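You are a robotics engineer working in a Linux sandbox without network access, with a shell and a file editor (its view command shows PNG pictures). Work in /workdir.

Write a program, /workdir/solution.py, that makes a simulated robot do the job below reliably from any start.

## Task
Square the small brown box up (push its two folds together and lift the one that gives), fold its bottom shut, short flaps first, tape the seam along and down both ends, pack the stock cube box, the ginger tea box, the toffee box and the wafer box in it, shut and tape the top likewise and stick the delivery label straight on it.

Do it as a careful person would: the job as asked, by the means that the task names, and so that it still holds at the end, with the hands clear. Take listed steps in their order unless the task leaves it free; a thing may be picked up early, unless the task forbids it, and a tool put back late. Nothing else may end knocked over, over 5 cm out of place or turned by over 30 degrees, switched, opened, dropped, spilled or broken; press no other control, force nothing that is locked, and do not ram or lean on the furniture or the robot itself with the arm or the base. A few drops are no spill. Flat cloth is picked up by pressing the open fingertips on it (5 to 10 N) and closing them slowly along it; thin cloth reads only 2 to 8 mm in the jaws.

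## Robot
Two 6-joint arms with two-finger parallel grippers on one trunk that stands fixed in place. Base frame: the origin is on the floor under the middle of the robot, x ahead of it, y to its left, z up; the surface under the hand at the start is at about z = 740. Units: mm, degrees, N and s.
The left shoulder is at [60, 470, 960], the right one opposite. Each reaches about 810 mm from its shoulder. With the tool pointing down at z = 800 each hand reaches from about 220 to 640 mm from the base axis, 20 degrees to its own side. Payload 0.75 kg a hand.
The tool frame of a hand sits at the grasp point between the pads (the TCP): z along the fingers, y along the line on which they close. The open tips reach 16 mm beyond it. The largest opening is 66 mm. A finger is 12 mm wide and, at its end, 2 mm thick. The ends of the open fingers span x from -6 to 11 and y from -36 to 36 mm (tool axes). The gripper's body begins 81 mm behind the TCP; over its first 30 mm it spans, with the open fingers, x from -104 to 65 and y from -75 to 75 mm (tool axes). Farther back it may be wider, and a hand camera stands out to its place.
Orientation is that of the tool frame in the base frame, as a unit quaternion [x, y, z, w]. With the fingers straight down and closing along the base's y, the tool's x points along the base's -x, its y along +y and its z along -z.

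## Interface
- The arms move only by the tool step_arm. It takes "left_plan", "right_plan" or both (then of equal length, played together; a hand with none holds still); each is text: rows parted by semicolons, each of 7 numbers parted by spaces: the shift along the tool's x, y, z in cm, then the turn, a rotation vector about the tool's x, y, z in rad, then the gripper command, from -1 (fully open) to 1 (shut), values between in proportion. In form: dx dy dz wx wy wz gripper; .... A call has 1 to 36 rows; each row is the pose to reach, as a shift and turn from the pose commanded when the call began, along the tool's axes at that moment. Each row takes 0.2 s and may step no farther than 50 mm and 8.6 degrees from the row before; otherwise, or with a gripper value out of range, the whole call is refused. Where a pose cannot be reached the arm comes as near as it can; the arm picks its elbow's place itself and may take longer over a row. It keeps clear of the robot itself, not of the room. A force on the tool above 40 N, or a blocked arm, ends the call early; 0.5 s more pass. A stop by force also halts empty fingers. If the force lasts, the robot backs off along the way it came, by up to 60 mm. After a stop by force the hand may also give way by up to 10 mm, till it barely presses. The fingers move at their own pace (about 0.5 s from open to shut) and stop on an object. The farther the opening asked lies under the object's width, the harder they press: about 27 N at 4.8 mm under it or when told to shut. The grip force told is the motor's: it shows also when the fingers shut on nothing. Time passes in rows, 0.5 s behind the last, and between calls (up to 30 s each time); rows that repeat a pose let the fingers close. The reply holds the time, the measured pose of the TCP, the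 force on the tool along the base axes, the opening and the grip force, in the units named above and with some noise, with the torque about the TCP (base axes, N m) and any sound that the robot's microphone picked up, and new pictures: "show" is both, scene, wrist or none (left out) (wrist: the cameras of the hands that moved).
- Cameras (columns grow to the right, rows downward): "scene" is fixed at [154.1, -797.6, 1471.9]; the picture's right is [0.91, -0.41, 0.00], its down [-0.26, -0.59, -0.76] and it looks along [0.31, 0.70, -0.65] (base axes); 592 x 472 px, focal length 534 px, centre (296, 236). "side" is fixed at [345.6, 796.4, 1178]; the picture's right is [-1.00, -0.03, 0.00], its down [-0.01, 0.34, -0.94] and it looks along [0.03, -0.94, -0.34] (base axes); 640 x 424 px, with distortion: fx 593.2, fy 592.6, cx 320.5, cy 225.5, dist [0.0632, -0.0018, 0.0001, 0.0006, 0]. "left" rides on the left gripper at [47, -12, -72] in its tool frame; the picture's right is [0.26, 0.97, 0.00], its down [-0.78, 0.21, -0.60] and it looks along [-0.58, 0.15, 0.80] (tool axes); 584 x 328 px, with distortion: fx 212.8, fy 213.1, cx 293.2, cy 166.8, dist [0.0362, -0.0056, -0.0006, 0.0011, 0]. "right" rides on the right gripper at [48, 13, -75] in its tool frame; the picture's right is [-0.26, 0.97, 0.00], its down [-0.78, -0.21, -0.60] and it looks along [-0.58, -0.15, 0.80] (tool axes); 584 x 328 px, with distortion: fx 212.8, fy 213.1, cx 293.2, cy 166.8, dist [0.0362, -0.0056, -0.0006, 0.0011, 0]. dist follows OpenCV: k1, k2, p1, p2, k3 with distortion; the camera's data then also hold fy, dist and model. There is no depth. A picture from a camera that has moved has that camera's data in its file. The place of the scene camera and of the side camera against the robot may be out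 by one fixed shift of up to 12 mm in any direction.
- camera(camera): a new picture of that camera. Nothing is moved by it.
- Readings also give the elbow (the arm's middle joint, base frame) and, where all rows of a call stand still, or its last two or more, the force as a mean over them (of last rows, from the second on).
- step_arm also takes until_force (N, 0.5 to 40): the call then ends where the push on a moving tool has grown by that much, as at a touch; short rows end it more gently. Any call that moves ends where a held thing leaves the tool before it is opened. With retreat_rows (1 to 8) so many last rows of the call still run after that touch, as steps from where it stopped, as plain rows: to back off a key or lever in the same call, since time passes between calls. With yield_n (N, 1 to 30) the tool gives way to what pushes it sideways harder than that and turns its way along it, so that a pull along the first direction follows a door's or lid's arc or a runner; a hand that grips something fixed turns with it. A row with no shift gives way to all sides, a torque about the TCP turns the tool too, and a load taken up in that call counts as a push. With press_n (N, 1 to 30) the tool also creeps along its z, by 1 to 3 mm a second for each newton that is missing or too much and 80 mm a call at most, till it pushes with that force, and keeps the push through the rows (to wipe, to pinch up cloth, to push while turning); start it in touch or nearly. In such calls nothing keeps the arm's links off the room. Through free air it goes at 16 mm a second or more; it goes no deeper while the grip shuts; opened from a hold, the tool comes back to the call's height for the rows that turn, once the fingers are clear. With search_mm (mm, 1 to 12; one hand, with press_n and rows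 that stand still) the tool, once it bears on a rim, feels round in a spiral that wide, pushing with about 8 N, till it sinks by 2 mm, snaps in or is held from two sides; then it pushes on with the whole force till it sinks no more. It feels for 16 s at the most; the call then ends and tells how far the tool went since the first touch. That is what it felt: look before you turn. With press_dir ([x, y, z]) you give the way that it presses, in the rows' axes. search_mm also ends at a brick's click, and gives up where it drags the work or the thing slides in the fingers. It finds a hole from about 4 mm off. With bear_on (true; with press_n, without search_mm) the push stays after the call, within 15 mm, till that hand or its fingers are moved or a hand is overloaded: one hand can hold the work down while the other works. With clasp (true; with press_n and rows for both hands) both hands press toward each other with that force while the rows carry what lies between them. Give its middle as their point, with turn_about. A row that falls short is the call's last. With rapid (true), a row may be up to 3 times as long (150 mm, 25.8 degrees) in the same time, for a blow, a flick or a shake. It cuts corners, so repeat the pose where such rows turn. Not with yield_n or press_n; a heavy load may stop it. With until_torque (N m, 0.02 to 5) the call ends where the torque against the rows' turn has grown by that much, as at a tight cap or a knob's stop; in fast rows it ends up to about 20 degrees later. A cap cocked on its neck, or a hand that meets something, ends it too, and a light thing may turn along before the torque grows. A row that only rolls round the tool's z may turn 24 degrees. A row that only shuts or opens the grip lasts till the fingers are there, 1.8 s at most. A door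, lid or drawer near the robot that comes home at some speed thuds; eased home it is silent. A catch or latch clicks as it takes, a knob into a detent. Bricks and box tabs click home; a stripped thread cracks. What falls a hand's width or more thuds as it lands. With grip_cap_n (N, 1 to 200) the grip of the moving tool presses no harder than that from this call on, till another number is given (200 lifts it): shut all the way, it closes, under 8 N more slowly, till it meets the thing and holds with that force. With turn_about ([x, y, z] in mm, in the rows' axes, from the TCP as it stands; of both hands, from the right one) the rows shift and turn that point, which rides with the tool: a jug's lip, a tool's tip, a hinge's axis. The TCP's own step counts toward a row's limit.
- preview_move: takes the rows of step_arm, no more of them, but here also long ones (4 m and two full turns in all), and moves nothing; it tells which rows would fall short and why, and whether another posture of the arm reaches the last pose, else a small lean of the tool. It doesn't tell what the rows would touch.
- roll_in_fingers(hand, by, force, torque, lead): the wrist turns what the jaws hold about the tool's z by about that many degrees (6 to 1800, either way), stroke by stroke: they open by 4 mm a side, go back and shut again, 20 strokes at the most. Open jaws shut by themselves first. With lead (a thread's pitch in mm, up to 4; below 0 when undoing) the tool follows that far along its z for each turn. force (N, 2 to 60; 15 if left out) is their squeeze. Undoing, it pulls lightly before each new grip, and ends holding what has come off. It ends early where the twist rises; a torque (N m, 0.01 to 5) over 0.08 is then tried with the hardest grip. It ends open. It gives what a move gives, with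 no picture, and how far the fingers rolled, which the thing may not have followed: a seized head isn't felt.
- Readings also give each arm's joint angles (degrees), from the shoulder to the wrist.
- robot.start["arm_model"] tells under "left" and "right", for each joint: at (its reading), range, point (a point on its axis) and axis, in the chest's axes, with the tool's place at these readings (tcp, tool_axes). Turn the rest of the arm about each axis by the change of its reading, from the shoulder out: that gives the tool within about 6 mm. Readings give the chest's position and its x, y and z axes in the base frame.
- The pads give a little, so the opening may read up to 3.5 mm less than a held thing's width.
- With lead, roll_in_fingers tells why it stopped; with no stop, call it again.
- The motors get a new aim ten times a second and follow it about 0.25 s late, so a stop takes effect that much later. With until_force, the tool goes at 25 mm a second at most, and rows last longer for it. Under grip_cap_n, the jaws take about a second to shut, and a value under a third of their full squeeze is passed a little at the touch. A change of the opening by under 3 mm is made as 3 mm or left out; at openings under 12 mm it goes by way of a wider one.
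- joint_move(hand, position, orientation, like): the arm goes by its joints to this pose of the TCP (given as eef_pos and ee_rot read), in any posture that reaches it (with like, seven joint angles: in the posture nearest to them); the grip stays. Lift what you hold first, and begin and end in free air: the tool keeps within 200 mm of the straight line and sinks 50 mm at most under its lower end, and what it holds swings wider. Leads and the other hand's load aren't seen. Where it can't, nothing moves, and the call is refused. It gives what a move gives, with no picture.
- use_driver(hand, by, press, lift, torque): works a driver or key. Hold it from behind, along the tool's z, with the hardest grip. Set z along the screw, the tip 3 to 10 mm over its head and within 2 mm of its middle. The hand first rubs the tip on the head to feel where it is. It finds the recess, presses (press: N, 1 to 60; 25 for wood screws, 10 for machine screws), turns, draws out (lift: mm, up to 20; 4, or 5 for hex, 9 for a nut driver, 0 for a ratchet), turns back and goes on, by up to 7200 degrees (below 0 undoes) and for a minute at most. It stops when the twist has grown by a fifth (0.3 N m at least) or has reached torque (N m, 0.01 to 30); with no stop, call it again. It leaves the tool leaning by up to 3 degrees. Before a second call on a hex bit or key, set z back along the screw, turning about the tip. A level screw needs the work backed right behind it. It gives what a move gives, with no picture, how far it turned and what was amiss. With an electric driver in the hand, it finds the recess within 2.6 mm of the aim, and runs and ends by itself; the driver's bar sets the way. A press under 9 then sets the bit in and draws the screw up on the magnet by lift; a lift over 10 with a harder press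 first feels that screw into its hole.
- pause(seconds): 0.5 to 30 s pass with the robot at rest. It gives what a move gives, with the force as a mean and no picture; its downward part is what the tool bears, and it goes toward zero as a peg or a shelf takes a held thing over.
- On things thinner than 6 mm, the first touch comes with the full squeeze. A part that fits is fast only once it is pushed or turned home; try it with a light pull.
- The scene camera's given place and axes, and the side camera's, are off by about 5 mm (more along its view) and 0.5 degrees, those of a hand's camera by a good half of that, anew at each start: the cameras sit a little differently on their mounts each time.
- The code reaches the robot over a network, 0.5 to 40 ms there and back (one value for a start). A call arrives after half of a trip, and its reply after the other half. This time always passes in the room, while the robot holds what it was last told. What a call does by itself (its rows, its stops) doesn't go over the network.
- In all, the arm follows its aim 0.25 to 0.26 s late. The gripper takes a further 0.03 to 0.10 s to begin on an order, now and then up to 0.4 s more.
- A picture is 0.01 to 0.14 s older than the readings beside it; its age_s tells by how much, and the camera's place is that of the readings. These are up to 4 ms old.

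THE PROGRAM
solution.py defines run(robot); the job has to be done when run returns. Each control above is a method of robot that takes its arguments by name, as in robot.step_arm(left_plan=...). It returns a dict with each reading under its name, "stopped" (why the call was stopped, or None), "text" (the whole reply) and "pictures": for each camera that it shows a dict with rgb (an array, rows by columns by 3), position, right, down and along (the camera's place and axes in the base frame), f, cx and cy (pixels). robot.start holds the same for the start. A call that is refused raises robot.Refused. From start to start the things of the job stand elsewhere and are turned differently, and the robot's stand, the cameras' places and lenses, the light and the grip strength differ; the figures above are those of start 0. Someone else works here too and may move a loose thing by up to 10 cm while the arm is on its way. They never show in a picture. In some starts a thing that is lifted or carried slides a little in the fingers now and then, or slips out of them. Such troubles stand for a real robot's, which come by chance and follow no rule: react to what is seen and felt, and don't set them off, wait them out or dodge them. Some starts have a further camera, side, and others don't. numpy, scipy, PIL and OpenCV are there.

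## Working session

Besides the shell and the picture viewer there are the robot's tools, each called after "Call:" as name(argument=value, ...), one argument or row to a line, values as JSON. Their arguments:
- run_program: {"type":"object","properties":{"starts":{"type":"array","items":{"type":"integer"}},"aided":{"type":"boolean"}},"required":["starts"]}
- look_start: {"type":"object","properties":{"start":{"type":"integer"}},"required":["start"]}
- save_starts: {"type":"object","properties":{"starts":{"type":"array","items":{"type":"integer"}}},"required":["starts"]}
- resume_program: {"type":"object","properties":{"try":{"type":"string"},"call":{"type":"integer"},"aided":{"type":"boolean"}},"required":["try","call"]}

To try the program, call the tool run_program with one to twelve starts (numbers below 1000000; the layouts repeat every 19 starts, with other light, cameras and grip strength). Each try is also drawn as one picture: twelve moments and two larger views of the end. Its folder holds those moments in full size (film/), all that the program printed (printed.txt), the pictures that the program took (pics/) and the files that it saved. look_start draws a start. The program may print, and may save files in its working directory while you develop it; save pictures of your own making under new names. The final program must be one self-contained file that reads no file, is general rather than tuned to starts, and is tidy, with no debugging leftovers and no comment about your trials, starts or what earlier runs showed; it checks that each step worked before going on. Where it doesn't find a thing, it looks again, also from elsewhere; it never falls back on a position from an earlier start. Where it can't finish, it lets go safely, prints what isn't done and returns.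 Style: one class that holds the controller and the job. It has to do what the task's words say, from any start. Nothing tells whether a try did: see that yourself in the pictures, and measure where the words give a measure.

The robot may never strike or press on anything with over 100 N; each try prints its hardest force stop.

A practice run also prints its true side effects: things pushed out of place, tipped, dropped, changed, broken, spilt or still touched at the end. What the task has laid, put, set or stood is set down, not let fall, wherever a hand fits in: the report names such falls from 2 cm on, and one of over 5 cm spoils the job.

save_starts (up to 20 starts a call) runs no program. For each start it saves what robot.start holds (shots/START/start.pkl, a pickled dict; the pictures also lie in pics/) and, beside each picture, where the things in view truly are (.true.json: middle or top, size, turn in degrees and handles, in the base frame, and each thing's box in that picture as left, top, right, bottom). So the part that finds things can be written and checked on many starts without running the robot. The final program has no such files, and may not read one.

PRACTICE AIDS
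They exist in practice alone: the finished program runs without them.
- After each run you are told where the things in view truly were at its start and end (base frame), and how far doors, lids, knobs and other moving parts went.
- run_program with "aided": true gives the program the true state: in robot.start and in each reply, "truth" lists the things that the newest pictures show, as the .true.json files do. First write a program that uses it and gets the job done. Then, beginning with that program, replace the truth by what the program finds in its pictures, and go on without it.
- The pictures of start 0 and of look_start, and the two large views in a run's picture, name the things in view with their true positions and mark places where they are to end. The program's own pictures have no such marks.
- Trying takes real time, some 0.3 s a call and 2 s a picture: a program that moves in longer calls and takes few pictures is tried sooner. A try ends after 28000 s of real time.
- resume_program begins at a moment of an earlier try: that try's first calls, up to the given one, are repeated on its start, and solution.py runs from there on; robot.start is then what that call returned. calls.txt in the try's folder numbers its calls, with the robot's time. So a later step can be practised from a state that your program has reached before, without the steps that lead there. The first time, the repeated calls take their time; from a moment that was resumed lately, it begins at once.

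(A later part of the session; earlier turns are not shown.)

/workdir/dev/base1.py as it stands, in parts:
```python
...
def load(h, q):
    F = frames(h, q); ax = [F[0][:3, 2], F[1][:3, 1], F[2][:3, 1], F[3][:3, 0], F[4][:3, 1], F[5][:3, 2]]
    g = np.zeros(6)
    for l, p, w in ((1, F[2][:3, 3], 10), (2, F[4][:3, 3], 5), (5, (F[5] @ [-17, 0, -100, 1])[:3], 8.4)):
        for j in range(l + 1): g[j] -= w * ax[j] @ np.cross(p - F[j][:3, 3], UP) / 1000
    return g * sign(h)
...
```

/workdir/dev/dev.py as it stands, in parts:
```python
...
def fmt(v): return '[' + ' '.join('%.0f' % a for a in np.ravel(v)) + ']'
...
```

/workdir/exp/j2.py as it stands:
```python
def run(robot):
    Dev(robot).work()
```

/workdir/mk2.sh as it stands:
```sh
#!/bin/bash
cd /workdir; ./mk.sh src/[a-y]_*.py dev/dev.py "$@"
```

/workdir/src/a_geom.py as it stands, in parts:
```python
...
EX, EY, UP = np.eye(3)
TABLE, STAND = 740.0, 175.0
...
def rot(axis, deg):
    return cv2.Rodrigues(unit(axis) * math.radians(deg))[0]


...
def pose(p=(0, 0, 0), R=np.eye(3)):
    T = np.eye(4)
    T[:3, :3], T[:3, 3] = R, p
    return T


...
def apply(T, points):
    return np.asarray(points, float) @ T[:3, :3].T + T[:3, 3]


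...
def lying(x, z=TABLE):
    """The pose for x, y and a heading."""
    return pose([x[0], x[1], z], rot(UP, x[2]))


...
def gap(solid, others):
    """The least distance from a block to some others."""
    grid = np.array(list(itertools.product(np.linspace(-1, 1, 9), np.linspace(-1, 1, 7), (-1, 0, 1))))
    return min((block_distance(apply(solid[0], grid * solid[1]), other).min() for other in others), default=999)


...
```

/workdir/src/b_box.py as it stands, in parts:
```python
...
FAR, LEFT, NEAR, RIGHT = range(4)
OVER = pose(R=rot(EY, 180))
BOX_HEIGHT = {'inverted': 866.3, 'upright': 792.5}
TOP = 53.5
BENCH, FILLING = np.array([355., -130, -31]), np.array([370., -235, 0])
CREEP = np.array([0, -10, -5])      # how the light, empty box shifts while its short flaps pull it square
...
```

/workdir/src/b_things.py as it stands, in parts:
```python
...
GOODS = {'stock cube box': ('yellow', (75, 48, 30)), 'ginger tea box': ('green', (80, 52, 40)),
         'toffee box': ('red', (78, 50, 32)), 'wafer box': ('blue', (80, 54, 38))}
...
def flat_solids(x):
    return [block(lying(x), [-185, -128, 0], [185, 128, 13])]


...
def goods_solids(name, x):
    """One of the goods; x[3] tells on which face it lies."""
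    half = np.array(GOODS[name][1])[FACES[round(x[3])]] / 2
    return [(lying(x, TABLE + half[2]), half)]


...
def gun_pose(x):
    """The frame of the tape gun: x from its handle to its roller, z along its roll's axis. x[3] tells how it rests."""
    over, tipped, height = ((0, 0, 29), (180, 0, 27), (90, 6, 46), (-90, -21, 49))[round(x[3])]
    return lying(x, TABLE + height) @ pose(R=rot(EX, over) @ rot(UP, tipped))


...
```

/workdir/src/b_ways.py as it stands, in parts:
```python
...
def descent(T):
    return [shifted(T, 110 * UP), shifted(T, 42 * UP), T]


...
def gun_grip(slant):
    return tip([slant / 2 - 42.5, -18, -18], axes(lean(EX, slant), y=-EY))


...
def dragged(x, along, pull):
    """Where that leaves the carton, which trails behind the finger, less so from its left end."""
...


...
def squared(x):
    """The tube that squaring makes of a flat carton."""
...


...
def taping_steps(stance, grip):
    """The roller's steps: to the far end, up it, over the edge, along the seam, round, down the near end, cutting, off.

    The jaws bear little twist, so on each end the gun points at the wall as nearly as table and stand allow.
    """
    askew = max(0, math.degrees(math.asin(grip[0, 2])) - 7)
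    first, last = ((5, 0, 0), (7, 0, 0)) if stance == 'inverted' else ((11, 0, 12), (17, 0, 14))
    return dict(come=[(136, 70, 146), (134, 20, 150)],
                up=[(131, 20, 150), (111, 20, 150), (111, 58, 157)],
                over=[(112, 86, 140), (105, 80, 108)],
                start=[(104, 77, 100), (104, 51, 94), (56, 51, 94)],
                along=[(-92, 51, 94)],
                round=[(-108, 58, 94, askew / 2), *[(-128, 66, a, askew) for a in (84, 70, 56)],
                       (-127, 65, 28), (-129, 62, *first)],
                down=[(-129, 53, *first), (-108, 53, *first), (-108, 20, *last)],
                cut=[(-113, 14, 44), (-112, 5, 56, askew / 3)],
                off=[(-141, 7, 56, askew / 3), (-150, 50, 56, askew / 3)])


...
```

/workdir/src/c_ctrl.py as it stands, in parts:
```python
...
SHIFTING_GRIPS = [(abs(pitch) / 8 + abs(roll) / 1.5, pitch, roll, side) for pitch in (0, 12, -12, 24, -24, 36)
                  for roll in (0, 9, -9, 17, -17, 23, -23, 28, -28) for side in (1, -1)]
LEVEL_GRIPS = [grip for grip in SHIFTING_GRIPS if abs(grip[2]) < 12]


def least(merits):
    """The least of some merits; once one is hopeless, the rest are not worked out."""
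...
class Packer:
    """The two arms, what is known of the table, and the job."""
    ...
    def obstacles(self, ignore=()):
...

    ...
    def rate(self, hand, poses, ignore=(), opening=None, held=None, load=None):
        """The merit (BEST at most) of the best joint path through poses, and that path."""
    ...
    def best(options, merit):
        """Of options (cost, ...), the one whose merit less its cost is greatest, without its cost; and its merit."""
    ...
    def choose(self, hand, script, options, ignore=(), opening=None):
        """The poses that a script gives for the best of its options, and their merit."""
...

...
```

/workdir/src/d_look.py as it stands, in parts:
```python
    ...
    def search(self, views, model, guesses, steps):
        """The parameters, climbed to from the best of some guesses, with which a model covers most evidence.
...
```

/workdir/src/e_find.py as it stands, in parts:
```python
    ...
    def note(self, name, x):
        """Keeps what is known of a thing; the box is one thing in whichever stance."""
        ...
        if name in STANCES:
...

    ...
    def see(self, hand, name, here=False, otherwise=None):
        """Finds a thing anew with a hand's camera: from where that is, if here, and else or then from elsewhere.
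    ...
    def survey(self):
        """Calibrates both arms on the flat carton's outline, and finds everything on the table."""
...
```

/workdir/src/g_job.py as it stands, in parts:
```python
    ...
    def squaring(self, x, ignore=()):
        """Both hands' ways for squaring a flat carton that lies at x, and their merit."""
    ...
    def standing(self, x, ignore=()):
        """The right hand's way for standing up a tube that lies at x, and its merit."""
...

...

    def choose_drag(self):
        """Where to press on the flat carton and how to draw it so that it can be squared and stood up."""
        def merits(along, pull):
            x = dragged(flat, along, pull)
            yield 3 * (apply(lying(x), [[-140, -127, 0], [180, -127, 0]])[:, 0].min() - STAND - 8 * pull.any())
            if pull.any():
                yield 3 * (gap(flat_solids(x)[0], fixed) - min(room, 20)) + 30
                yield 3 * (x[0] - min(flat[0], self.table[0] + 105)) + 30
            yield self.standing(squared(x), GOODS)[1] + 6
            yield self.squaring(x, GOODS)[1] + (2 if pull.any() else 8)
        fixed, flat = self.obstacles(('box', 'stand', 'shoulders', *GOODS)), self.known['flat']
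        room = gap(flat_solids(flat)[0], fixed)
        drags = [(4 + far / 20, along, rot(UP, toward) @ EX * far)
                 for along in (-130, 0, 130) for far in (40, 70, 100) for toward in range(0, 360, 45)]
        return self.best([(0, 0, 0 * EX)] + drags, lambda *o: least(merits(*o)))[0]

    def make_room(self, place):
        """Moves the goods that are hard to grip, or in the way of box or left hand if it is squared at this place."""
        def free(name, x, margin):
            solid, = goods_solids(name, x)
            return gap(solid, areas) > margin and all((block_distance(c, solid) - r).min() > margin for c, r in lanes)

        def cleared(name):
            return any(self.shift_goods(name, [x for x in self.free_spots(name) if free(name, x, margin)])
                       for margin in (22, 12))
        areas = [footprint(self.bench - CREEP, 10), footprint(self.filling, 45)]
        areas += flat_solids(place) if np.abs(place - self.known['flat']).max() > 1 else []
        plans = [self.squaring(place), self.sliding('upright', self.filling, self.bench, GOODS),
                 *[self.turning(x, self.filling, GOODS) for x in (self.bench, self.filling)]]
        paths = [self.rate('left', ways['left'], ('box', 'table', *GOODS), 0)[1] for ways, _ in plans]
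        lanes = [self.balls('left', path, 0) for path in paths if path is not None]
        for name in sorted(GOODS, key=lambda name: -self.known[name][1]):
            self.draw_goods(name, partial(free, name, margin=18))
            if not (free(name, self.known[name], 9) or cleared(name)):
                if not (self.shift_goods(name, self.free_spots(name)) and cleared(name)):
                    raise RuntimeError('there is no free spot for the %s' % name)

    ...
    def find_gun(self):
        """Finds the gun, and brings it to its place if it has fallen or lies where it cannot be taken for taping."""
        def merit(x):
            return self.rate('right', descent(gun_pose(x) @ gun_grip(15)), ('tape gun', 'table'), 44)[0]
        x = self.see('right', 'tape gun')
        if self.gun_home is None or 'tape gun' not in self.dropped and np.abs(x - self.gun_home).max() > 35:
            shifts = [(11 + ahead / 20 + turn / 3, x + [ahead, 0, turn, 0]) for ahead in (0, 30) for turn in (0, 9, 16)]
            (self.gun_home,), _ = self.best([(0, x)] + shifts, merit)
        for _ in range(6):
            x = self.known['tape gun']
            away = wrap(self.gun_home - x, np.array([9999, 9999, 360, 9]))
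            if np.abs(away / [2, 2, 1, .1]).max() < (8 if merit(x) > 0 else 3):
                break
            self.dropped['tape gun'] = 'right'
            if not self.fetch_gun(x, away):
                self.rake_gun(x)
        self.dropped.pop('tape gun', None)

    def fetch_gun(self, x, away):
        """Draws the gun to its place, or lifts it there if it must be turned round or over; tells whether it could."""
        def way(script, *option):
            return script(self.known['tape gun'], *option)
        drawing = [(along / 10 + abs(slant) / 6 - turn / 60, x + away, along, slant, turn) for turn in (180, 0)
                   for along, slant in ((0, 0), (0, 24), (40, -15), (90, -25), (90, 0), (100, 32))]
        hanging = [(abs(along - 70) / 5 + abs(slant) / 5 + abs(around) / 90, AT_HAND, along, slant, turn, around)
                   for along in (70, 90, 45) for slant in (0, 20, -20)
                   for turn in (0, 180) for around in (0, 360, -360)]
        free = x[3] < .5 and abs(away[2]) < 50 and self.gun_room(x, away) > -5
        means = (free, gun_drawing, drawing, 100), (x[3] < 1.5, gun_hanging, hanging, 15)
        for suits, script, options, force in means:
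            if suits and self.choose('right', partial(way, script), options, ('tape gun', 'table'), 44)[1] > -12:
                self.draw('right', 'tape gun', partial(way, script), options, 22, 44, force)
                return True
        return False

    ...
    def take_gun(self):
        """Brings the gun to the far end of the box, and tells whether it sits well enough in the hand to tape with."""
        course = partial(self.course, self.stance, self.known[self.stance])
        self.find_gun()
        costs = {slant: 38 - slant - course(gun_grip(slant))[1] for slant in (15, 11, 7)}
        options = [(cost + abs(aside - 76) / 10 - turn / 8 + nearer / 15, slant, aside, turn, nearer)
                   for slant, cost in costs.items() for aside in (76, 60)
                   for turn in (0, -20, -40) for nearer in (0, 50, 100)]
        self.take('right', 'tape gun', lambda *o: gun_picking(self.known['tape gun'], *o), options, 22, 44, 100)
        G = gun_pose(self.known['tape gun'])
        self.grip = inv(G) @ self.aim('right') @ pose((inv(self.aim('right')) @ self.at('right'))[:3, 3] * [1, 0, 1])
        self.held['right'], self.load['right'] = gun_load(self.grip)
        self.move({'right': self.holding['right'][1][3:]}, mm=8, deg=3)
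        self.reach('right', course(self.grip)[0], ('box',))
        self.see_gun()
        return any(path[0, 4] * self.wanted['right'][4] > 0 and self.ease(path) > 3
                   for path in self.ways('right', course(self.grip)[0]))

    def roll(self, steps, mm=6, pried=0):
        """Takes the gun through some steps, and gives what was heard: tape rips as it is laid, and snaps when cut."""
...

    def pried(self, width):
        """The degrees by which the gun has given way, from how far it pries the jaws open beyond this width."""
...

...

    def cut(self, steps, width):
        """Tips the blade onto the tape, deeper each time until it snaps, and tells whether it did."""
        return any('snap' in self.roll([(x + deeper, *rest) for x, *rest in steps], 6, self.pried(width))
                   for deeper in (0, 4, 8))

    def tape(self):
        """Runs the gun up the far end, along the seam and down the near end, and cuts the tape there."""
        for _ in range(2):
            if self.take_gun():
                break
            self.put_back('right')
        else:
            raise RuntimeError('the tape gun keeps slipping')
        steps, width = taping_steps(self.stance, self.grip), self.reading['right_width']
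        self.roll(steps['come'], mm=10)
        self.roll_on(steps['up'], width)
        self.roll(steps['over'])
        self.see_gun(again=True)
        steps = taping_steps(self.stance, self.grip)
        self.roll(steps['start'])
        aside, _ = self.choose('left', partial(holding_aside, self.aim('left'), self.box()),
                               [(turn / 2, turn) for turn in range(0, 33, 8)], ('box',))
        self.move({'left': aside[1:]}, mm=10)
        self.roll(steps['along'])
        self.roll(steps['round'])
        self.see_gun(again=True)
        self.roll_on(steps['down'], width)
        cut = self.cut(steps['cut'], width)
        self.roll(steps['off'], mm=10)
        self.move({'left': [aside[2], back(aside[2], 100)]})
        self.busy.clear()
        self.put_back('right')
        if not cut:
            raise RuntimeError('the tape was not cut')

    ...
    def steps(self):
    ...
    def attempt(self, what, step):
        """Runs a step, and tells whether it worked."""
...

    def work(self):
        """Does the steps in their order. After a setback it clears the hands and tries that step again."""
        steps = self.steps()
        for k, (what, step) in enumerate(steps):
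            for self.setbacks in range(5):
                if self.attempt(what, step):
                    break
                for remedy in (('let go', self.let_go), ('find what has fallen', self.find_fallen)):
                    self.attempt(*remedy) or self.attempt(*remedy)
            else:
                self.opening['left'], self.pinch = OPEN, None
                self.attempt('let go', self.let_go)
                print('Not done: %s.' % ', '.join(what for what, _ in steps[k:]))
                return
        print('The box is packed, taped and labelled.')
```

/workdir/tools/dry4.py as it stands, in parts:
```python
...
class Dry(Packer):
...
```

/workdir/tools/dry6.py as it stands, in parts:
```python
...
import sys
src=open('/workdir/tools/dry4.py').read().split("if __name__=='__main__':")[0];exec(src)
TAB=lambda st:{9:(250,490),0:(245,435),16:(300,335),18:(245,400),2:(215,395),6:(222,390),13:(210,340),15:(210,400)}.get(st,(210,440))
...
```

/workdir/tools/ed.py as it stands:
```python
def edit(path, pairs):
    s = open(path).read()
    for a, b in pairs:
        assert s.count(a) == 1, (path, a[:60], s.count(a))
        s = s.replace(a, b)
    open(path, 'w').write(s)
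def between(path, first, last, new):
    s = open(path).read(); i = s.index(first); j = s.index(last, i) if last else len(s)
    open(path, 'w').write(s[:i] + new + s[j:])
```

```bash
cd /workdir && cat > tools/startstat.py <<'E'
import glob,re,numpy as np
rows=[]
for f in sorted(glob.glob('/workdir/runs/0[789]*/log.txt')):
    L=[l for l in open(f) if re.match(r'\d+ ',l)]
    for k,l in enumerate(L):
        if re.search(r'seal/tape(/move)?:\d+ +L ',re.sub(r' t=\d+','',l)) and 'roller' in L[k-1] and k>3:
            def g(l):
                m=re.search(r'w([\d.]+).*phi (-?\d+) t-?\d+ roller \[(.*?)\] fk \[(.*?)\] box \[(.*?)\]',l)
                e=re.search(r' e\[(.*?)\]',l)
                return m and (float(m[1]),int(m[2]),[int(v) for v in m[3].split()],[int(v) for v in m[4].split()],e[1])
            a=g(L[k-1]);p=[g(x) for x in L[k-4:k-1] if g(x)]
            n=[g(x) for x in L[k+1:k+2] if g(x)]
            if a and a[2][0]>0 and p:
                print(f.split('/')[-2],l.split()[0],'over',p[-1][2],'start w',a[0],'phi',a[1],a[2],'fk',a[3],'e',a[4],'along',n and n[0][2])
E
python3 tools/startstat.py > /tmp/ss.txt; wc -l /tmp/ss.txt; awk '{print}' /tmp/ss.txt | grep -E "^0(8|9|79)" | python3 -c "
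import sys,re,numpy as np
R=[]
for l in sys.stdin:
    v=[float(x) for x in re.findall(r'-?\d+\.?\d*',l.split('over')[1])]
    R.append(v[:11])
    if v[5]>72 or v[3]>22.8: print(l.strip())
R=np.array(R);print(len(R));print(np.percentile(R,[0,5,25,50,75,95,100],axis=0))"
```

```text
0 /tmp/ss.txt
0Traceback (most recent call last):
  File "<string>", line 8, in <module>
    R=np.array(R);print(len(R));print(np.percentile(R,[0,5,25,50,75,95,100],axis=0))
                                      ~~~~~~~~~~~~~^^^^^^^^^^^^^^^^^^^^^^^^^^^^^^^^
    return _quantile_unchecked(
        a, q, axis, out, overwrite_input, method, keepdims, weights)
    return _ureduce(a,
                    func=_quantile_ureduce_func,
    ...<5 lines>...
                    overwrite_input=overwrite_input,
                    method=method)
    r = func(a, **kwargs)
    result = _quantile(arr,
                       quantiles=q,
    ...<2 lines>...
                       out=out,
                       weights=wgt)
    slices_having_nans = np.isnan(arr[-1, ...])
                                  ~~~^^^^^^^^^
IndexError: index -1 is out of bounds for axis 0 with size 0
```

```bash
cd /workdir && grep -E "^(179|180) " runs/095_start222/log.txt | cut -c1-250; ls runs | grep -c . ; ls runs/09*/log.txt | wc -l
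```

```text
179 seal/tape/roll/move:2093 t=506 | R [430 -174 1118] e[6 -11 16] F[10 -2 4] w24.3 | | phi 81 t91 roller [114 -7 59] fk [82 -0 64] box [-1 6 -0]
180 seal/tape/move:2136 t=511 | L [402 -77 933] e[2 -5 40] F[1 -1 18] w66.0 | | small [353 -13 866] y145 t90 | ginge [262 102 760] y34 t0 | red t [439 -192 1063] y54 t93
219
21
```

```bash
cd /workdir && sed -i 's#:\\d+ +L #:\\d+ +\\| L #' tools/startstat.py && python3 tools/startstat.py > /tmp/ss.txt; wc -l /tmp/ss.txt; grep -E "^0(8|9|79)" /tmp/ss.txt | python3 -c "
import sys,re,numpy as np
np.set_printoptions(suppress=True,linewidth=200,precision=1)
R=[]
for l in sys.stdin:
    v=[float(x) for x in re.findall(r'-?\d+\.?\d*',l.split('over')[1])]
    R.append(v[:11])
    if v[5]>72 or v[3]>22.8 or v[0]>108: print(l.strip())
R=np.array(R);print(len(R));print(np.percentile(R,[0,5,25,50,75,95,100],axis=0))"
```

```text
140 /tmp/ss.txt
079_start46 199 over [117, -7, 74] start w 24.6 phi 79 [117, -5, 60] fk [82, 1, 59] e 8 -9 11 along []
079_start49 335 over [109, 0, 73] start w 24.8 phi 78 [109, -1, 60] fk [83, -1, 58] e 8 -10 10 along [92, -11, 61]
079_start50 217 over [110, -10, 76] start w 21.8 phi 96 [55, -9, 66] fk [54, 6, 65] e -0 -1 14 along [-94, -4, 65]
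079_start50 489 over [112, -13, 75] start w 21.8 phi 96 [57, -6, 66] fk [55, 7, 65] e 2 -1 13 along [-92, -3, 65]
079_start54 267 over [113, 9, 68] start w 21.9 phi 96 [57, 6, 66] fk [55, 7, 64] e 2 -1 12 along [-93, 6, 66]
079_start54 608 over [109, 14, 70] start w 21.9 phi 96 [60, 6, 65] fk [57, 8, 64] e 3 -1 13 along [-91, 8, 65]
079_start56 202 over [116, -9, 65] start w 24.3 phi 79 [115, -5, 60] fk [79, 2, 63] e 6 -9 15 along [-92, 6, 37]
081_start64 238 over [109, -3, 74] start w 21.8 phi 96 [53, -8, 66] fk [55, 5, 64] e 0 -2 12 along [-91, -7, 66]
081_start73 170 over [112, 4, 72] start w 21.8 phi 95 [56, 7, 65] fk [55, 3, 63] e 0 -3 11 along [-97, 7, 66]
084_start89 216 over [109, -6, 77] start w 21.9 phi 96 [53, -4, 65] fk [51, 5, 61] e -0 -0 9 along [-96, -2, 66]
085_start113 679 over [105, 4, 72] start w 25.8 phi 78 [114, -2, 40] fk [71, 1, 48] e 4 -5 -1 along [4, -84, 61]
091_start111 171 over [109, 1, 68] start w 21.7 phi 96 [53, 3, 65] fk [54, 5, 65] e 0 -2 14 along [-96, 0, 66]
095_start222 180 over [108, -9, 75] start w 24.3 phi 81 [114, -7, 59] fk [82, 0, 64] e 6 -11 16 along [-99, -17, 66]
095_start225 171 over [114, 0, 71] start w 22.0 phi 94 [61, 2, 66] fk [55, 4, 66] e -1 -2 15 along [-92, 2, 66]
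095_start225 475 over [112, -1, 69] start w 22.0 phi 95 [59, 4, 65] fk [54, 7, 66] e 1 -1 14 along [-88, 4, 65]
127
[[ 87.  -16.   65.   21.6  78.   33.  -12.   40.   51.   -1.   48. ]
 [ 95.  -12.7  69.   21.7  95.   40.  -10.   65.   52.3   3.   61. ]
 [100.   -8.5  72.5  21.8  95.   46.   -6.5  65.   54.    5.   63. ]
 [103.   -3.   75.   21.8  96.   49.   -3.   66.   55.    6.   64. ]
 [105.    2.   77.   21.9  96.   52.    2.   66.   56.    7.   65. ]
 [111.4   7.7  80.   22.   97.   59.7   7.   66.   57.    8.   67. ]
 [117.   15.   82.   25.8  97.  117.    9.   67.   83.    9.   70. ]]
```

```bash
cd /workdir && for d in runs/08[2-9]* runs/09*; do f=$d/log.txt; [ -f $f ] || continue; if grep -q "fetch_gun/draw/move" $f; then echo "== $(basename $d)"; grep -E "fetch_gun/draw/take/jaws|fetch_gun/draw/move|SAW tape gun|^> .*(left the tool|limit)|TROUBLE" $f | awk '/SAW tape gun/{s=$0;next} /take\/jaws/{print "  " s; match($0,/w[0-9.]+ g[0-9]+/); print "   grip",$1,substr($0,RSTART,RLENGTH);on=1;next} /fetch_gun\/draw\/move/{match($0,/red t[^|]*/);printf "     %s %s\n",$1,substr($0,RSTART,RLENGTH);next} /^>/{if(on)print "     " substr($0,1,75)} /TROUBLE/{on=0}'; fi; done 2>/dev/null | cut -c1-110 | head -150
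```

```text
== 082_start68
  SAW tape gun [441 -260 29 1] error [-5 -10 -1]
   grip 215 w21.8 g13
     216 red t [380 -289 889] y29 t112
     217 red t [425 -404 895] y-66 t94
     218 red t [547 -472 894] y4 t88
     219 red t [496 -489 854] y6 t41
     220 red t [431 -498 773] y10 t6
  SAW tape gun [428 -502 10 0] error [-1 -4 -0]
   grip 234 w21.7 g33
     235 red t [379 -497 769] y2 t0
== 083_start60
  SAW tape gun [410 -391 241 0] error [6 6 1]
   grip 168 w22.0 g12
     169 red t [443 -327 893] y-121 t81
     170 red t [546 -448 906] y-24 t82
     171 red t [531 -494 879] y2 t61
     172 red t [417 -512 792] y7 t9
     173 red t [408 -513 770] y8 t1
  SAW tape gun [414 -504 8 0] error [8 8 0]
   grip 187 w21.7 g21
     188 red t [419 -507 769] y20 t0
  SAW tape gun [489 -423 626 1] error [6 4 0]
   grip 285 w22.0 g12
     286 red t [488 -345 898] y-97 t99
     287 red t [547 -484 908] y10 t82
     288 red t [454 -503 850] y8 t37
     289 red t [399 -511 773] y10 t6
  SAW tape gun [405 -503 11 0] error [8 8 1]
   grip 303 w21.7 g21
     304 red t [418 -508 769] y20 t0
== 084_start87
  SAW tape gun [346 -500 2 0] error [-0 -4 -1]
   grip 152 w21.7 g33
     153 red t [375 -501 769] y3 t0
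== 085_start113
  SAW tape gun [494 -546 29 0] error [6 3 -1]
   grip 743 w21.8 g21
     744 red t [459 -556 770] y30 t1
== 091_start118
  SAW tape gun [516 -508 -24 0] error [10 2 0]
   grip 160 w21.8 g27
     161 red t [418 -492 769] y-1 t0
  SAW tape gun [443 -492 -3 0] error [11 2 -1]
   grip 609 w21.8 g27
     610 red t [418 -493 769] y-1 t0
     > 649 stopped in row 20 (right hand): the held thing left the tool; the com
  SAW tape gun [642 -438 -3 0] error [11 3 0]
   grip 671 w21.8 g26
     672 red t [418 -492 770] y0 t1
== 091_start125
  SAW tape gun [344 -499 2 0] error [-2 -3 -1]
   grip 152 w21.6 g31
     153 red t [377 -498 769] y3 t0
== 095_start222
  SAW tape gun [457 -652 320 0] error [7 1 0]
   grip 258 w21.9 g13
     259 red t [391 -608 893] y-47 t83
     260 red t [572 -479 902] y12 t84
     261 red t [603 -541 789] y-66 t90
     > 261 stopped in row 19 (right hand): the held thing left the tool; the com
     262 
     263 
  SAW tape gun [482 -571 281 0] error [4 1 -0]
   grip 334 w22.3 g13
     335 red t [464 -481 893] y140 t92
     336 red t [573 -479 906] y14 t84
     337 red t [548 -579 769] y-39 t0
     > 337 stopped in row 18 (right hand): the held thing left the tool; the com
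     338 
     339 
  SAW tape gun [578 -583 330 0] error [9 2 0]
   grip 404 w21.9 g13
     405 red t [489 -545 894] y-166 t93
     406 red t [540 -529 767] y-34 t176 
     > 406 stopped in row 29 (right hand): the held thing left the tool; the com
     407 
     408 
  SAW tape gun [572 -520 329 1] error [7 3 1]
   grip 470 w21.9 g12
     471 red t [511 -488 894] y-33 t102
     472 red t [498 -497 908] y-139 t97
     473 red t [540 -488 880] y7 t59
     474 red t [414 -506 792] y9 t9
     475 red t [404 -507 773] y9 t6
  SAW tape gun [407 -502 10 0] error [5 5 0]
   grip 489 w21.8 g33
     490 red t [399 -664 769] y21 t0
```

```bash
cd /workdir && python3 - <<'E'
exec(open('tools/ed.py').read())
edit('src/b_box.py',[("OVER = pose(R=rot(EY, 180))\n","")])
edit('src/b_ways.py',[("start=[(104, 77, 100), (104, 51, 94), (56, 51, 94)],","start=[(104, 77, 100), (97, 66, 97), (94, 51, 94), (56, 51, 94)],")])
edit('src/c_ctrl.py',[("LEVEL_GRIPS = [grip for grip in SHIFTING_GRIPS if abs(grip[2]) < 12]\n",
"""LEVEL_GRIPS = [grip for grip in SHIFTING_GRIPS if abs(grip[2]) < 12]
GUN_LIFTS = [(abs(aside - 76) / 10 - turn / 8 + nearer / 15, aside, turn, nearer)
             for aside in (76, 60) for turn in (0, -20, -40, -50, -60) for nearer in (0, 50, 100)]
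""")])
edit('src/g_job.py',[
("""            return self.rate('right', descent(gun_pose(x) @ gun_grip(15)), ('tape gun', 'table'), 44)[0]
""","""            return self.choose('right', partial(gun_picking, x, 15), GUN_LIFTS, ('tape gun', 'table'), 44)[1]
"""),
("""            shifts = [(11 + ahead / 20 + turn / 3, x + [ahead, 0, turn, 0]) for ahead in (0, 30) for turn in (0, 9, 16)]
""","""            shifts = [(11 + abs(ahead) / 20 + abs(turn) / 3, x + [ahead, 0, turn, 0])
                      for ahead in (0, 30, -30) for turn in (0, 9, 16, 22, -12)]
"""),
("abs(away[2]) < 50 and","abs(away[2]) < 115 and"),
("""        options = [(cost + abs(aside - 76) / 10 - turn / 8 + nearer / 15, slant, aside, turn, nearer)
                   for slant, cost in costs.items() for aside in (76, 60)
                   for turn in (0, -20, -40) for nearer in (0, 50, 100)]
""","""        options = [(costs[slant] + cost, slant, *lift) for slant in costs for cost, *lift in GUN_LIFTS]
"""),
("""        self.roll(steps['start'])
""","""        self.land(steps['start'], width)
"""),
("""    def cut(self, steps, width):""","""    def land(self, steps, width):
        \"\"\"Sets the roller on the seam and rolls it on, again and farther in if it catches behind the flaps' ends.\"\"\"
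        *down, last = steps
        for farther in (0, 12, 24):
            self.roll([*[(x - farther, *rest) for x, *rest in down], last])
            if self.pried(width) < 6:
                return
        raise RuntimeError('the roller has caught on the box')

    def cut(self, steps, width):"""),
("""    def work(self):""","""    def recover(self):
        \"\"\"Clears the hands and looks for what has fallen. That may fall again, so each look begins with empty hands.\"\"\"
        for _ in range(4):
            if self.attempt('let go', self.let_go) and self.attempt('find what has fallen', self.find_fallen):
                return
        self.attempt('let go', self.let_go)

    def work(self):"""),
("""                for remedy in (('let go', self.let_go), ('find what has fallen', self.find_fallen)):
                    self.attempt(*remedy) or self.attempt(*remedy)
""","""                self.recover()
"""),
("After a setback it clears the hands and tries that step again.","After a setback it recovers and tries that step again."),
])
E
grep -n "def work" -A32 dev/dev.py; grep -n "def attempt" -A22 dev/dev.py; python3 - <<'E'
import pickle,numpy as np
L=pickle.load(open('/workdir/tools/layouts.pkl','rb'))
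for k in range(19):print(k,np.round(L[k]['flat']),end='; ')
E
grep -o "^[0-9]*/[0-9]*\|drag [-0-9]* \[[^]]*\]->\[[^]]*\]" /tmp/dry6.txt | tr '\n' ' ' | sed -E 's/ ([0-9]+\/[0-9]+)/\n\1/g' | grep "drag.*drag" 
```

```text
42:    def work(self):
43-        if self.troubled: self.attempt('let go', self.let_go); self.attempt('find', self.find_fallen) or self.attempt('find', self.find_fallen)
44-        try: Packer.work(self); self.k += 1; self.mark(self.k)
45-        except StopIteration: pass
46-    def where(self):
47-        f, out = sys._getframe(2), []
48-        while f and f.f_code.co_name != 'logged':
49-            if f.f_code.co_name not in ('play', 'call', 'both', '<listcomp>', '_run_module_as_main', '_run_code', '<module>') and f.f_lineno < Dev.__init__.__code__.co_firstlineno: out.append((f.f_code.co_name, f.f_lineno))
50-            f = f.f_back
51-        return '/'.join(n for n, _ in out[::-1]) + (':%d' % out[min(1, len(out) - 1)][1] if out else '')
52-    def call(self, control, **a):
53-        self.n += 1
54-        r = Packer.call(self, control, **a); moved = []
55-        for t in r.get('truth') or []:
56-            old = self.truth.get(t['name'], {}); ref = old.get('ref')
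57-            if 'yaw' in t and (t['name'] == BOX or not t['name'].startswith(BOX)):
58-                now = np.r_[t['centre'], t['yaw'], t['tilt']]
59-                if ref is not None and np.abs(now - ref).max() > 1.5: moved.append(t['name']); ref = now
60-                if ref is None: ref = now
61-            self.truth[t['name']] = dict(t, n=self.n, ref=ref)
62-        if control == 'step_arm': self.tell(self.where(), [h[0] for h in SIDE if h + '_plan' in a], moved)
63-        elif control != 'camera': self.tell(self.where(), a.get('hand', 'r')[0], moved)
64-        else:
65-            if moved: self.tell('camera', '', moved)
66-            self.shot = r['pictures'][a['camera']]
67-            pickle.dump(dict(p=self.shot, cam=a['camera'], q={h: self.joints(h) for h in SIDE}, truth=r.get('truth'), offset=self.offset, base=self.base, mount=self.mount, cast=self.cast, known=self.known, stance=self.stance, where=self.where(), width={h: self.reading[h + '_width'] for h in SIDE}), open('%03d.pk' % self.n, 'wb'))
68-        for line in r['text'].split('\n'):
69-            k = line.split(':')[0]
70-            if not (k.startswith(('left_', 'right_', 'chest', 'clock', 'taken', 'stops so far')) or 'allow a turn' in k): self.log('  >', self.n, line[:250])
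71-        return r
72-    def rows(self, hand, path):
73-        pickle.dump((self.n + 1, hand, np.array(path), self.joints(hand)), open('paths.pkl', 'ab'))
74-        return Packer.rows(self, hand, path)
28:    def attempt(self, what, step):
29-        names = [w for w, _ in Packer.steps(self)]
30-        if what in names:
31-            self.k = names.index(what)
32-            if not os.path.exists('m%d.pkl' % self.k): self.mark(self.k)
33-        def logged():
34-            try: step()
35-            except Exception as e:
36-                self.log('TROUBLE', self.n, what, repr(e)[:200], ['%s:%d' % (f.name, f.lineno) for f in traceback.extract_tb(sys.exc_info()[2])][1:]); raise
37-        ok = Packer.attempt(self, what, logged)
38-        if not ok:
39-            self.snap('scene'); self.mark('T%d' % self.n)
40-            if self.once: raise StopIteration
41-        return ok
42-    def work(self):
43-        if self.troubled: self.attempt('let go', self.let_go); self.attempt('find', self.find_fallen) or self.attempt('find', self.find_fallen)
44-        try: Packer.work(self); self.k += 1; self.mark(self.k)
45-        except StopIteration: pass
46-    def where(self):
47-        f, out = sys._getframe(2), []
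48-        while f and f.f_code.co_name != 'logged':
49-            if f.f_code.co_name not in ('play', 'call', 'both', '<listcomp>', '_run_module_as_main', '_run_code', '<module>') and f.f_lineno < Dev.__init__.__code__.co_firstlineno: out.append((f.f_code.co_name, f.f_lineno))
50-            f = f.f_back
0 [ 492. -275.  -52.]; 1 [ 400. -196.  -64.]; 2 [ 358. -272. -112.]; 3 [ 347. -191.  -97.]; 4 [ 404. -230.  -88.]; 5 [ 342. -228.  -75.]; 6 [ 325. -264. -115.]; 7 [ 332. -227.  -80.]; 8 [ 435. -222.  -74.]; 9 [ 412. -179.  -84.]; 10 [ 396. -225.  -73.]; 11 [ 377. -166. -107.]; 12 [ 380. -236.  -86.]; 13 [ 393. -308. -106.]; 14 [ 390. -150.  -90.]; 15 [ 288. -264.  -76.]; 16 [ 397. -246.  -81.]; 17 [ 419. -205. -124.]; 18 [ 396. -244.  -91.]; 6/6 drag 0 [70 0]->[415 -296 -126] drag 130 [-49 49]->[394 -275 -144] drag 0 [0 40]->[394 -235 -144] drag 0 [0 40]->[394 -195 -144]
93/17 drag -130 [-100 0]->[373 -211 -116] drag -130 [0 100]->[385 -116 -110]
```

```bash
cd /workdir && sed -i "s/if self.troubled: self.attempt('let go', self.let_go); .*/if self.troubled: self.recover()/" dev/dev.py && cat > tools/dragmap.py <<'E'
import sys
src=open('/workdir/tools/dry6.py').read().split("if __name__=='__main__':\n    import")[0];exec(src)
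def case(a):
    x=np.array(a,float);b=Dry(6);b.survey()
    for n in GOODS: del b.solids[n]
    b.note('tape gun',np.array([420,-640,20,0.]));b.note('feeder',np.array([450,150,b.known['feeder'][2]]));b.bench,b.filling=BENCH,FILLING
    out=[]
    for _ in range(4):
        b.note('flat',x);al,p=Packer.choose_drag(b)
        if not p.any():break
        x=dragged(x,al,p);out.append(fmt(x))
    return '%s -> %s  sq %.0f st %.0f'%(a,' '.join(out),b.squaring(x,GOODS)[1],b.standing(squared(x),GOODS)[1])
import multiprocessing as mp
with mp.Pool(2) as P:
    for r in P.imap(case,[(x,y,t) for t in (-132,-120,-48) for x in (310,400,490) for y in (-320,-240,-160)]):print(r,flush=True)
E
time python3 tools/dragmap.py
```

```text
(310, -320, -132) -> [381 -249 -132]  sq -999 st 26
(310, -240, -132) -> [374 -217 -113] [387 -257 -96]  sq 20 st 26
(310, -160, -132) -> [381 -89 -132]  sq -999 st 26
(400, -320, -132) -> [427 -291 -131] [455 -262 -132] [504 -212 -132]  sq -999 st 26
(400, -240, -132) -> [445 -223 -119] [369 -232 -107]  sq 9 st 25
(400, -160, -132) -> [420 -180 -137] [441 -200 -142] [477 -194 -145] [526 -144 -145]  sq -999 st 26
(490, -320, -132) ->   sq -999 st 26
(490, -240, -132) ->   sq -999 st 26
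(490, -160, -132) -> [539 -110 -132]  sq -999 st 26
(310, -320, -120) -> [363 -304 -98] [329 -255 -91]  sq 25 st 26
(310, -240, -120) -> [363 -224 -98]  sq 21 st 26
(310, -160, -120) -> [327 -214 -95]  sq 25 st 26
(400, -320, -120) -> [355 -261 -108] [373 -256 -98]  sq 21 st 26
(400, -240, -120) -> [453 -224 -98] [381 -224 -85]  sq 25 st 26
(400, -160, -120) -> [373 -248 -107]  sq 11 st 25
(490, -320, -120) -> [535 -268 -122]  sq -999 st 26
(490, -240, -120) -> [535 -188 -122]  sq -999 st 26
(490, -160, -120) -> [523 -198 -129]  sq -999 st 26
(310, -320, -48) -> [357 -266 -61] [388 -271 -65]  sq 25 st 26
(310, -240, -48) -> [393 -253 -58]  sq 25 st 21
(310, -160, -48) -> [393 -173 -58]  sq 25 st 26
(400, -320, -48) -> [385 -232 -57]  sq 19 st 24
(400, -240, -48) -> [390 -254 -58]  sq 24 st 21
(400, -160, -48) -> [390 -174 -58]  sq 25 st 26
(490, -320, -48) -> [490 -220 -48]  sq 24 st 24
(490, -240, -48) ->   sq 20 st 24
(490, -160, -48) ->   sq 23 st 26
real	1m16.542s
user	1m58.242s
sys	0m0.170s
```

```bash
cd /workdir && python3 - <<'E'
exec(open('tools/ed.py').read())
edit('src/b_box.py',[("BENCH, FILLING = np.array([355., -130, -31]), np.array([370., -235, 0])","SQUARING, BENCH, FILLING = np.array([[385., -230, -85], [355, -130, -31], [370, -235, 0]])")])
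between('src/g_job.py','    def choose_drag(self):','    def make_room(self, place):','''    def choose_drag(self):
        """Where to press on the flat carton and how to draw it so that it can be squared and stood up.

        If no single pull does that, it is drawn toward the place that suits best.
        """
        def clearances(x, pull):
            yield 3 * (apply(lying(x), [[-140, -127, 0], [180, -127, 0]])[:, 0].min() - STAND - 8 * pull.any())
            if pull.any():
                yield 3 * (gap(flat_solids(x)[0], fixed) - min(room, 20)) + 30
                yield 3 * (x[0] - min(flat[0], self.table[0] + 105)) + 30

        def merits(along, pull):
            x = dragged(flat, along, pull)
            yield from clearances(x, pull)
            yield self.standing(squared(x), GOODS)[1] + 6
            yield self.squaring(x, GOODS)[1] + (2 if pull.any() else 8)

        def nearness(along, pull):
            x = dragged(flat, along, pull)
            return min(0, *clearances(x, pull)) - np.linalg.norm((x - SQUARING) * [1, 1, 5]) / 4
        fixed, flat = self.obstacles(('box', 'stand', 'shoulders', *GOODS)), self.known['flat']
        room = gap(flat_solids(flat)[0], fixed)
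        drags = [(4 + far / 20, along, rot(UP, toward) @ EX * far)
                 for along in (-130, 0, 130) for far in (40, 70, 100) for toward in range(0, 360, 45)]
        drag, merit = self.best([(0, 0, 0 * EX)] + drags, lambda *o: least(merits(*o)))
        return drag if merit > -12 else self.best(drags, nearness)[0]

''')
edit('src/g_job.py',[("""        for _ in range(4):
            flat = self.see('right', 'flat')""","""        for _ in range(6):
            flat = self.see('right', 'flat')""")])
E
cat tools/ld.py | head; time python3 tools/dragmap.py
```

```text
import sys,pickle,glob
exec(''.join(open(f).read() for f in sorted(glob.glob('/workdir/src/[a-y]_*.py'))+['/workdir/dev/dev.py']))
def state(run,name):
    b=Dev.__new__(Dev);b.__dict__.update(pickle.load(open('/workdir/runs/%s/%s.pkl'%(run,name),'rb')));return b
(310, -320, -132) -> [374 -297 -113] [421 -287 -89] [386 -236 -83]  sq 25 st 26
(310, -240, -132) -> [374 -217 -113] [387 -257 -96]  sq 20 st 26
(310, -160, -132) -> [374 -137 -113] [352 -230 -103]  sq 19 st 25
(400, -320, -132) -> [420 -363 -106] [375 -297 -95]  sq 13 st 26
(400, -240, -132) -> [420 -283 -106] [348 -288 -94]  sq 20 st 26
(400, -160, -132) -> [420 -203 -106] [348 -208 -94]  sq 25 st 26
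(490, -320, -132) -> [443 -266 -119] [398 -206 -107] [412 -250 -91]  sq 21 st 26
(490, -240, -132) -> [510 -283 -106] [438 -288 -94] [388 -238 -94]  sq 24 st 26
(490, -160, -132) -> [458 -239 -115] [383 -247 -103]  sq 16 st 25
(310, -320, -120) -> [363 -304 -98] [329 -255 -91]  sq 25 st 26
(310, -240, -120) -> [363 -224 -98]  sq 21 st 26
(310, -160, -120) -> [327 -214 -95]  sq 25 st 26
(400, -320, -120) -> [355 -261 -108] [373 -256 -98]  sq 21 st 26
(400, -240, -120) -> [453 -224 -98] [381 -224 -85]  sq 25 st 26
(400, -160, -120) -> [373 -248 -107]  sq 11 st 25
(490, -320, -120) -> [445 -261 -108] [372 -266 -95]  sq 21 st 26
(490, -240, -120) -> [413 -250 -109] [362 -255 -100]  sq 20 st 26
(490, -160, -120) -> [507 -214 -95] [436 -213 -82] [408 -211 -77]  sq 25 st 26
(310, -320, -48) -> [393 -333 -58] [393 -263 -58]  sq 25 st 23
(310, -240, -48) -> [393 -253 -58]  sq 25 st 21
(310, -160, -48) -> [393 -173 -58]  sq 25 st 26
(400, -320, -48) -> [385 -232 -57]  sq 19 st 24
(400, -240, -48) -> [390 -254 -58]  sq 24 st 21
(400, -160, -48) -> [390 -174 -58]  sq 25 st 26
(490, -320, -48) -> [490 -220 -48]  sq 24 st 24
(490, -240, -48) ->   sq 20 st 24
(490, -160, -48) ->   sq 23 st 26
real	1m26.725s
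user	2m19.073s
sys	0m0.159s
```

```bash
cd /workdir && python3 - <<'E'
import json,glob
for k in range(19):
    T={}
    for f in glob.glob('shots/%d/pics/*.true.json'%k)+glob.glob('shots/%d/*.true.json'%k):
        d=json.load(open(f));d=d if isinstance(d,list) else d.get('things',d)
        for t in d:T[t['name']]=t
    print(k,'; '.join('%s %s %s'%(n[:14],[round(v) for v in t.get('centre',t.get('top',[0,0]))[:2]],[round(v) for v in t.get('size',[])]) for n,t in T.items() if not any(w in n for w in('small brown','stock','ginger','toffee','wafer','tape gun','label'))))
E
```

```text
0 
1 
2 
3 
4 
5 
6 
7 
8 
9 
10 
11 
12 
13 
14 
15 
16 
17 
18 
```

```bash
cd /workdir && (timeout 560 python3 tools/dry6.py seeds 13 89 54 73 92 6 35 | cut -c1-420)
```

```text
13/13 t1152 n373 p72 cpu30 | bench [355 -130 -34]; drag -130 [-49 49]->[384 -234 -87]; sto->[400 120]; slide-turn_over; l tof[-24 9 -1]
89/13 t1140 n372 p72 cpu30 | bench [355 -130 -34]; drag -130 [0 70]->[401 -219 -96]; sto->[400 160]; tof->[310 200]; slide-turn_over
54/16 t1165 n374 p72 cpu74 | bench [385 -130 -34]; fill [400 -235 6]; waf->[383 240]; slide-line_up; slide-turn_over; l sto[36 -9 -1]; put:1435 r m3(e5 c2); take_gun:2096 r m0(e13 c9)
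73/16 t1174 n372 p72 cpu75 | bench [385 -130 -34]; fill [400 -235 6]; slide-line_up; slide-turn_over; r sto[36 9 -1]; take_gun:2096 r m0(e13 c9)
92/16 t1212 n403 p77 cpu75 | bench [385 -130 -34]; fill [400 -235 6]; r sto[573 -94 -98 0 0 23 -1]; sto->False; sto->[338 0]; sto->[383 200]; slide-line_up; slide-turn_over; take_gun:2096 r m0(e13 c9)
6/6 t1189 n394 p75 cpu32 | bench [345 -130 -34]; drag 130 [100 0]->[402 -276 -105]; sto->[490 200]; tof->[490 320]; drag -130 [-49 49]->[370 -230 -97]; slide-turn_over
35/16 t95 n42 p8 cpu56 | bench [385 -130 -34]; fill [400 -235 6]; drag -130 [0 100]->[433 -175 -98]; waf->[383 240]; r sto[490 23 -214 0 12 -28 -1]; sto->False; sto->[383 0]; ERR square the box: there is no free spot for the stock cube box ['square:1724', 'lay_out:1717', 'make_room:1709']; order 
```

```bash
cd /workdir && ls shots/16 shots/16/pics | head -30; python3 - <<'E'
import json,glob
for k in range(19):
    T={}
    for f in glob.glob('/workdir/shots/%d/**/*true.json'%k,recursive=True):
        d=json.load(open(f))
        d=d if isinstance(d,list) else d.get('things',d)
        for t in d:T[t['name']]=t
    if k==16:print(list(T))
E
grep -h -o "| [a-z ]\{5\} \[[-0-9 ]*\]" runs/09[15]*/log.txt | awk '{print $2,$3}' | sed 's/\[.*//' | sort | uniq -c
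```

```text
shots/16:
pics
start.pkl

shots/16/pics:
000_left.json
000_left.png
000_left.true.json
000_right.json
000_right.png
000_right.true.json
000_scene.json
000_scene.png
000_scene.true.json
000_side.json
000_side.png
000_side.true.json
['small brown box', 'stock cube box', 'small brown box inside', 'ginger tea box', 'toffee box', 'wafer box', 'delivery label', 'small brown box back wall', 'small brown box back bottom flap', 'small brown box right wall', 'small brown box right bottom flap', 'small brown box back top flap', 'small brown box front bottom flap', 'small brown box left wall', 'small brown box left bottom flap', 'small brown box front top flap']
    139 deliv 
    428 ginge 
      2 leafl 
    599 red t
    715 small 
    428 stock 
    448 toffe 
    406 wafer 
```

Call:
look_start(
  start=16,
)

```text
clock: 0.0
left_eef_pos: [346.0, 74.1, 1008.7]
left_ee_rot: [0.0, 1.0, 0.004, -0.004]
left_contact_force: [-0.2, 0.0, 0.6]
left_wrist_torque: [-0.01, 0.01, -0.04]
left_width: 66.0
left_grasp_force: 0.1
left_joint angles: [54.1, 27.5, 0.0, 60.7, 0.1, 92.6, 54.1]
left_elbow: [172.0, 315.1, 1199.2]
right_eef_pos: [371.6, -264.5, 1047.5]
right_ee_rot: [0.0, 1.0, -0.003, -0.005]
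right_contact_force: [0.0, 0.7, -0.5]
right_wrist_torque: [-0.03, -0.01, -0.01]
right_width: 66.0
right_grasp_force: 0.0
right_joint angles: [33.4, 3.1, 0.0, 88.7, 0.0, 88.9, 33.4]
right_elbow: [123.0, -428.0, 1256.0]
chest position: [-0.0, -0.0, 960.0]
chest axes: [[1.0, 0.0, 0.0], [0.0, 1.0, 0.0], [0.0, 0.0, 1.0]]
pictures: runs/096_start16/pics/000_scene.png, runs/096_start16/pics/000_right.png, runs/096_start16/pics/000_left.png, runs/096_start16/pics/000_side.png
```

View /workdir/runs/096_start16/pics/000_scene.png

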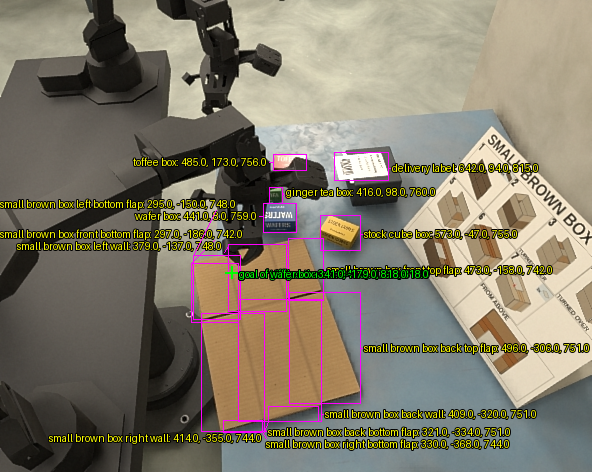

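```bash
cd /workdir && python3 - <<'E'
exec(open('tools/ed.py').read())
edit('src/g_job.py',[('''        """Moves the goods that are hard to grip, or in the way of box or left hand if it is squared at this place."""
        def free(name, x, margin):
            solid, = goods_solids(name, x)
''','''        """Moves the goods that are hard to grip, or in the way of box or left hand if it is squared at this place.

        After a setback it makes do with less room.
        """
        def free(name, x, margin):
            (solid,), margin = goods_solids(name, x), margin - 5 * self.setbacks
''')])
edit('tools/dry4.py',[("""        try: step()
        except RuntimeError as e:
            b.out.append('ERR %s: %s %s'%(what,e,['%s:%d'%(f.name,f.lineno) for f in traceback.extract_tb(sys.exc_info()[2])][1:4]));break
""","""        for b.setbacks in range(5):
            try: step();break
            except RuntimeError as e:
                b.out.append('retry%d %s: %s %s'%(b.setbacks,what,e,['%s:%d'%(f.name,f.lineno) for f in traceback.extract_tb(sys.exc_info()[2])][1:4]));b.recover()
        else:
            b.out.append('ERR');break
""")])
E
timeout 570 python3 tools/dry6.py seeds 35 | cut -c1-1200
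```

```text
35/16 t1259 n429 p83 cpu219 | bench [385 -130 -34]; fill [400 -235 6]; drag -130 [0 100]->[433 -175 -98]; waf->[383 240]; r sto[490 23 -214 0 12 -28 -1]; sto->False; sto->[383 0]; retry0 square the box: there is no free spot for the stock cube box ['square:1727', 'lay_out:1720', 'make_room:1712']; bench [385 -150 -34]; l sto[12 9 -1]; sto->[473 80]; retry1 square the box: there is no free spot for the stock cube box ['square:1727', 'lay_out:1720', 'make_room:1712']; retry2 square the box: there is no free spot for the stock cube box ['square:1727', 'lay_out:1720', 'make_room:1712']; square:1730 l m-14(e13 c-4); HIT square:1733 stock  -4; HIT square:1740 stock  -2; take_gun:2099 r m-14(e16 c28); slide-turn_over; put:1435 r m3(e5 c2); take_gun:2099 r m2(e13 c9)
```

```bash
cd /workdir && python3 tools/names.py; ./mk2.sh exp/j2.py && (nohup python3 tools/dry6.py range 200 320 > /tmp/dry6b.txt 2>&1 &)
```

```text
unused run
unused __init__
unused global run
unused global OVER
```

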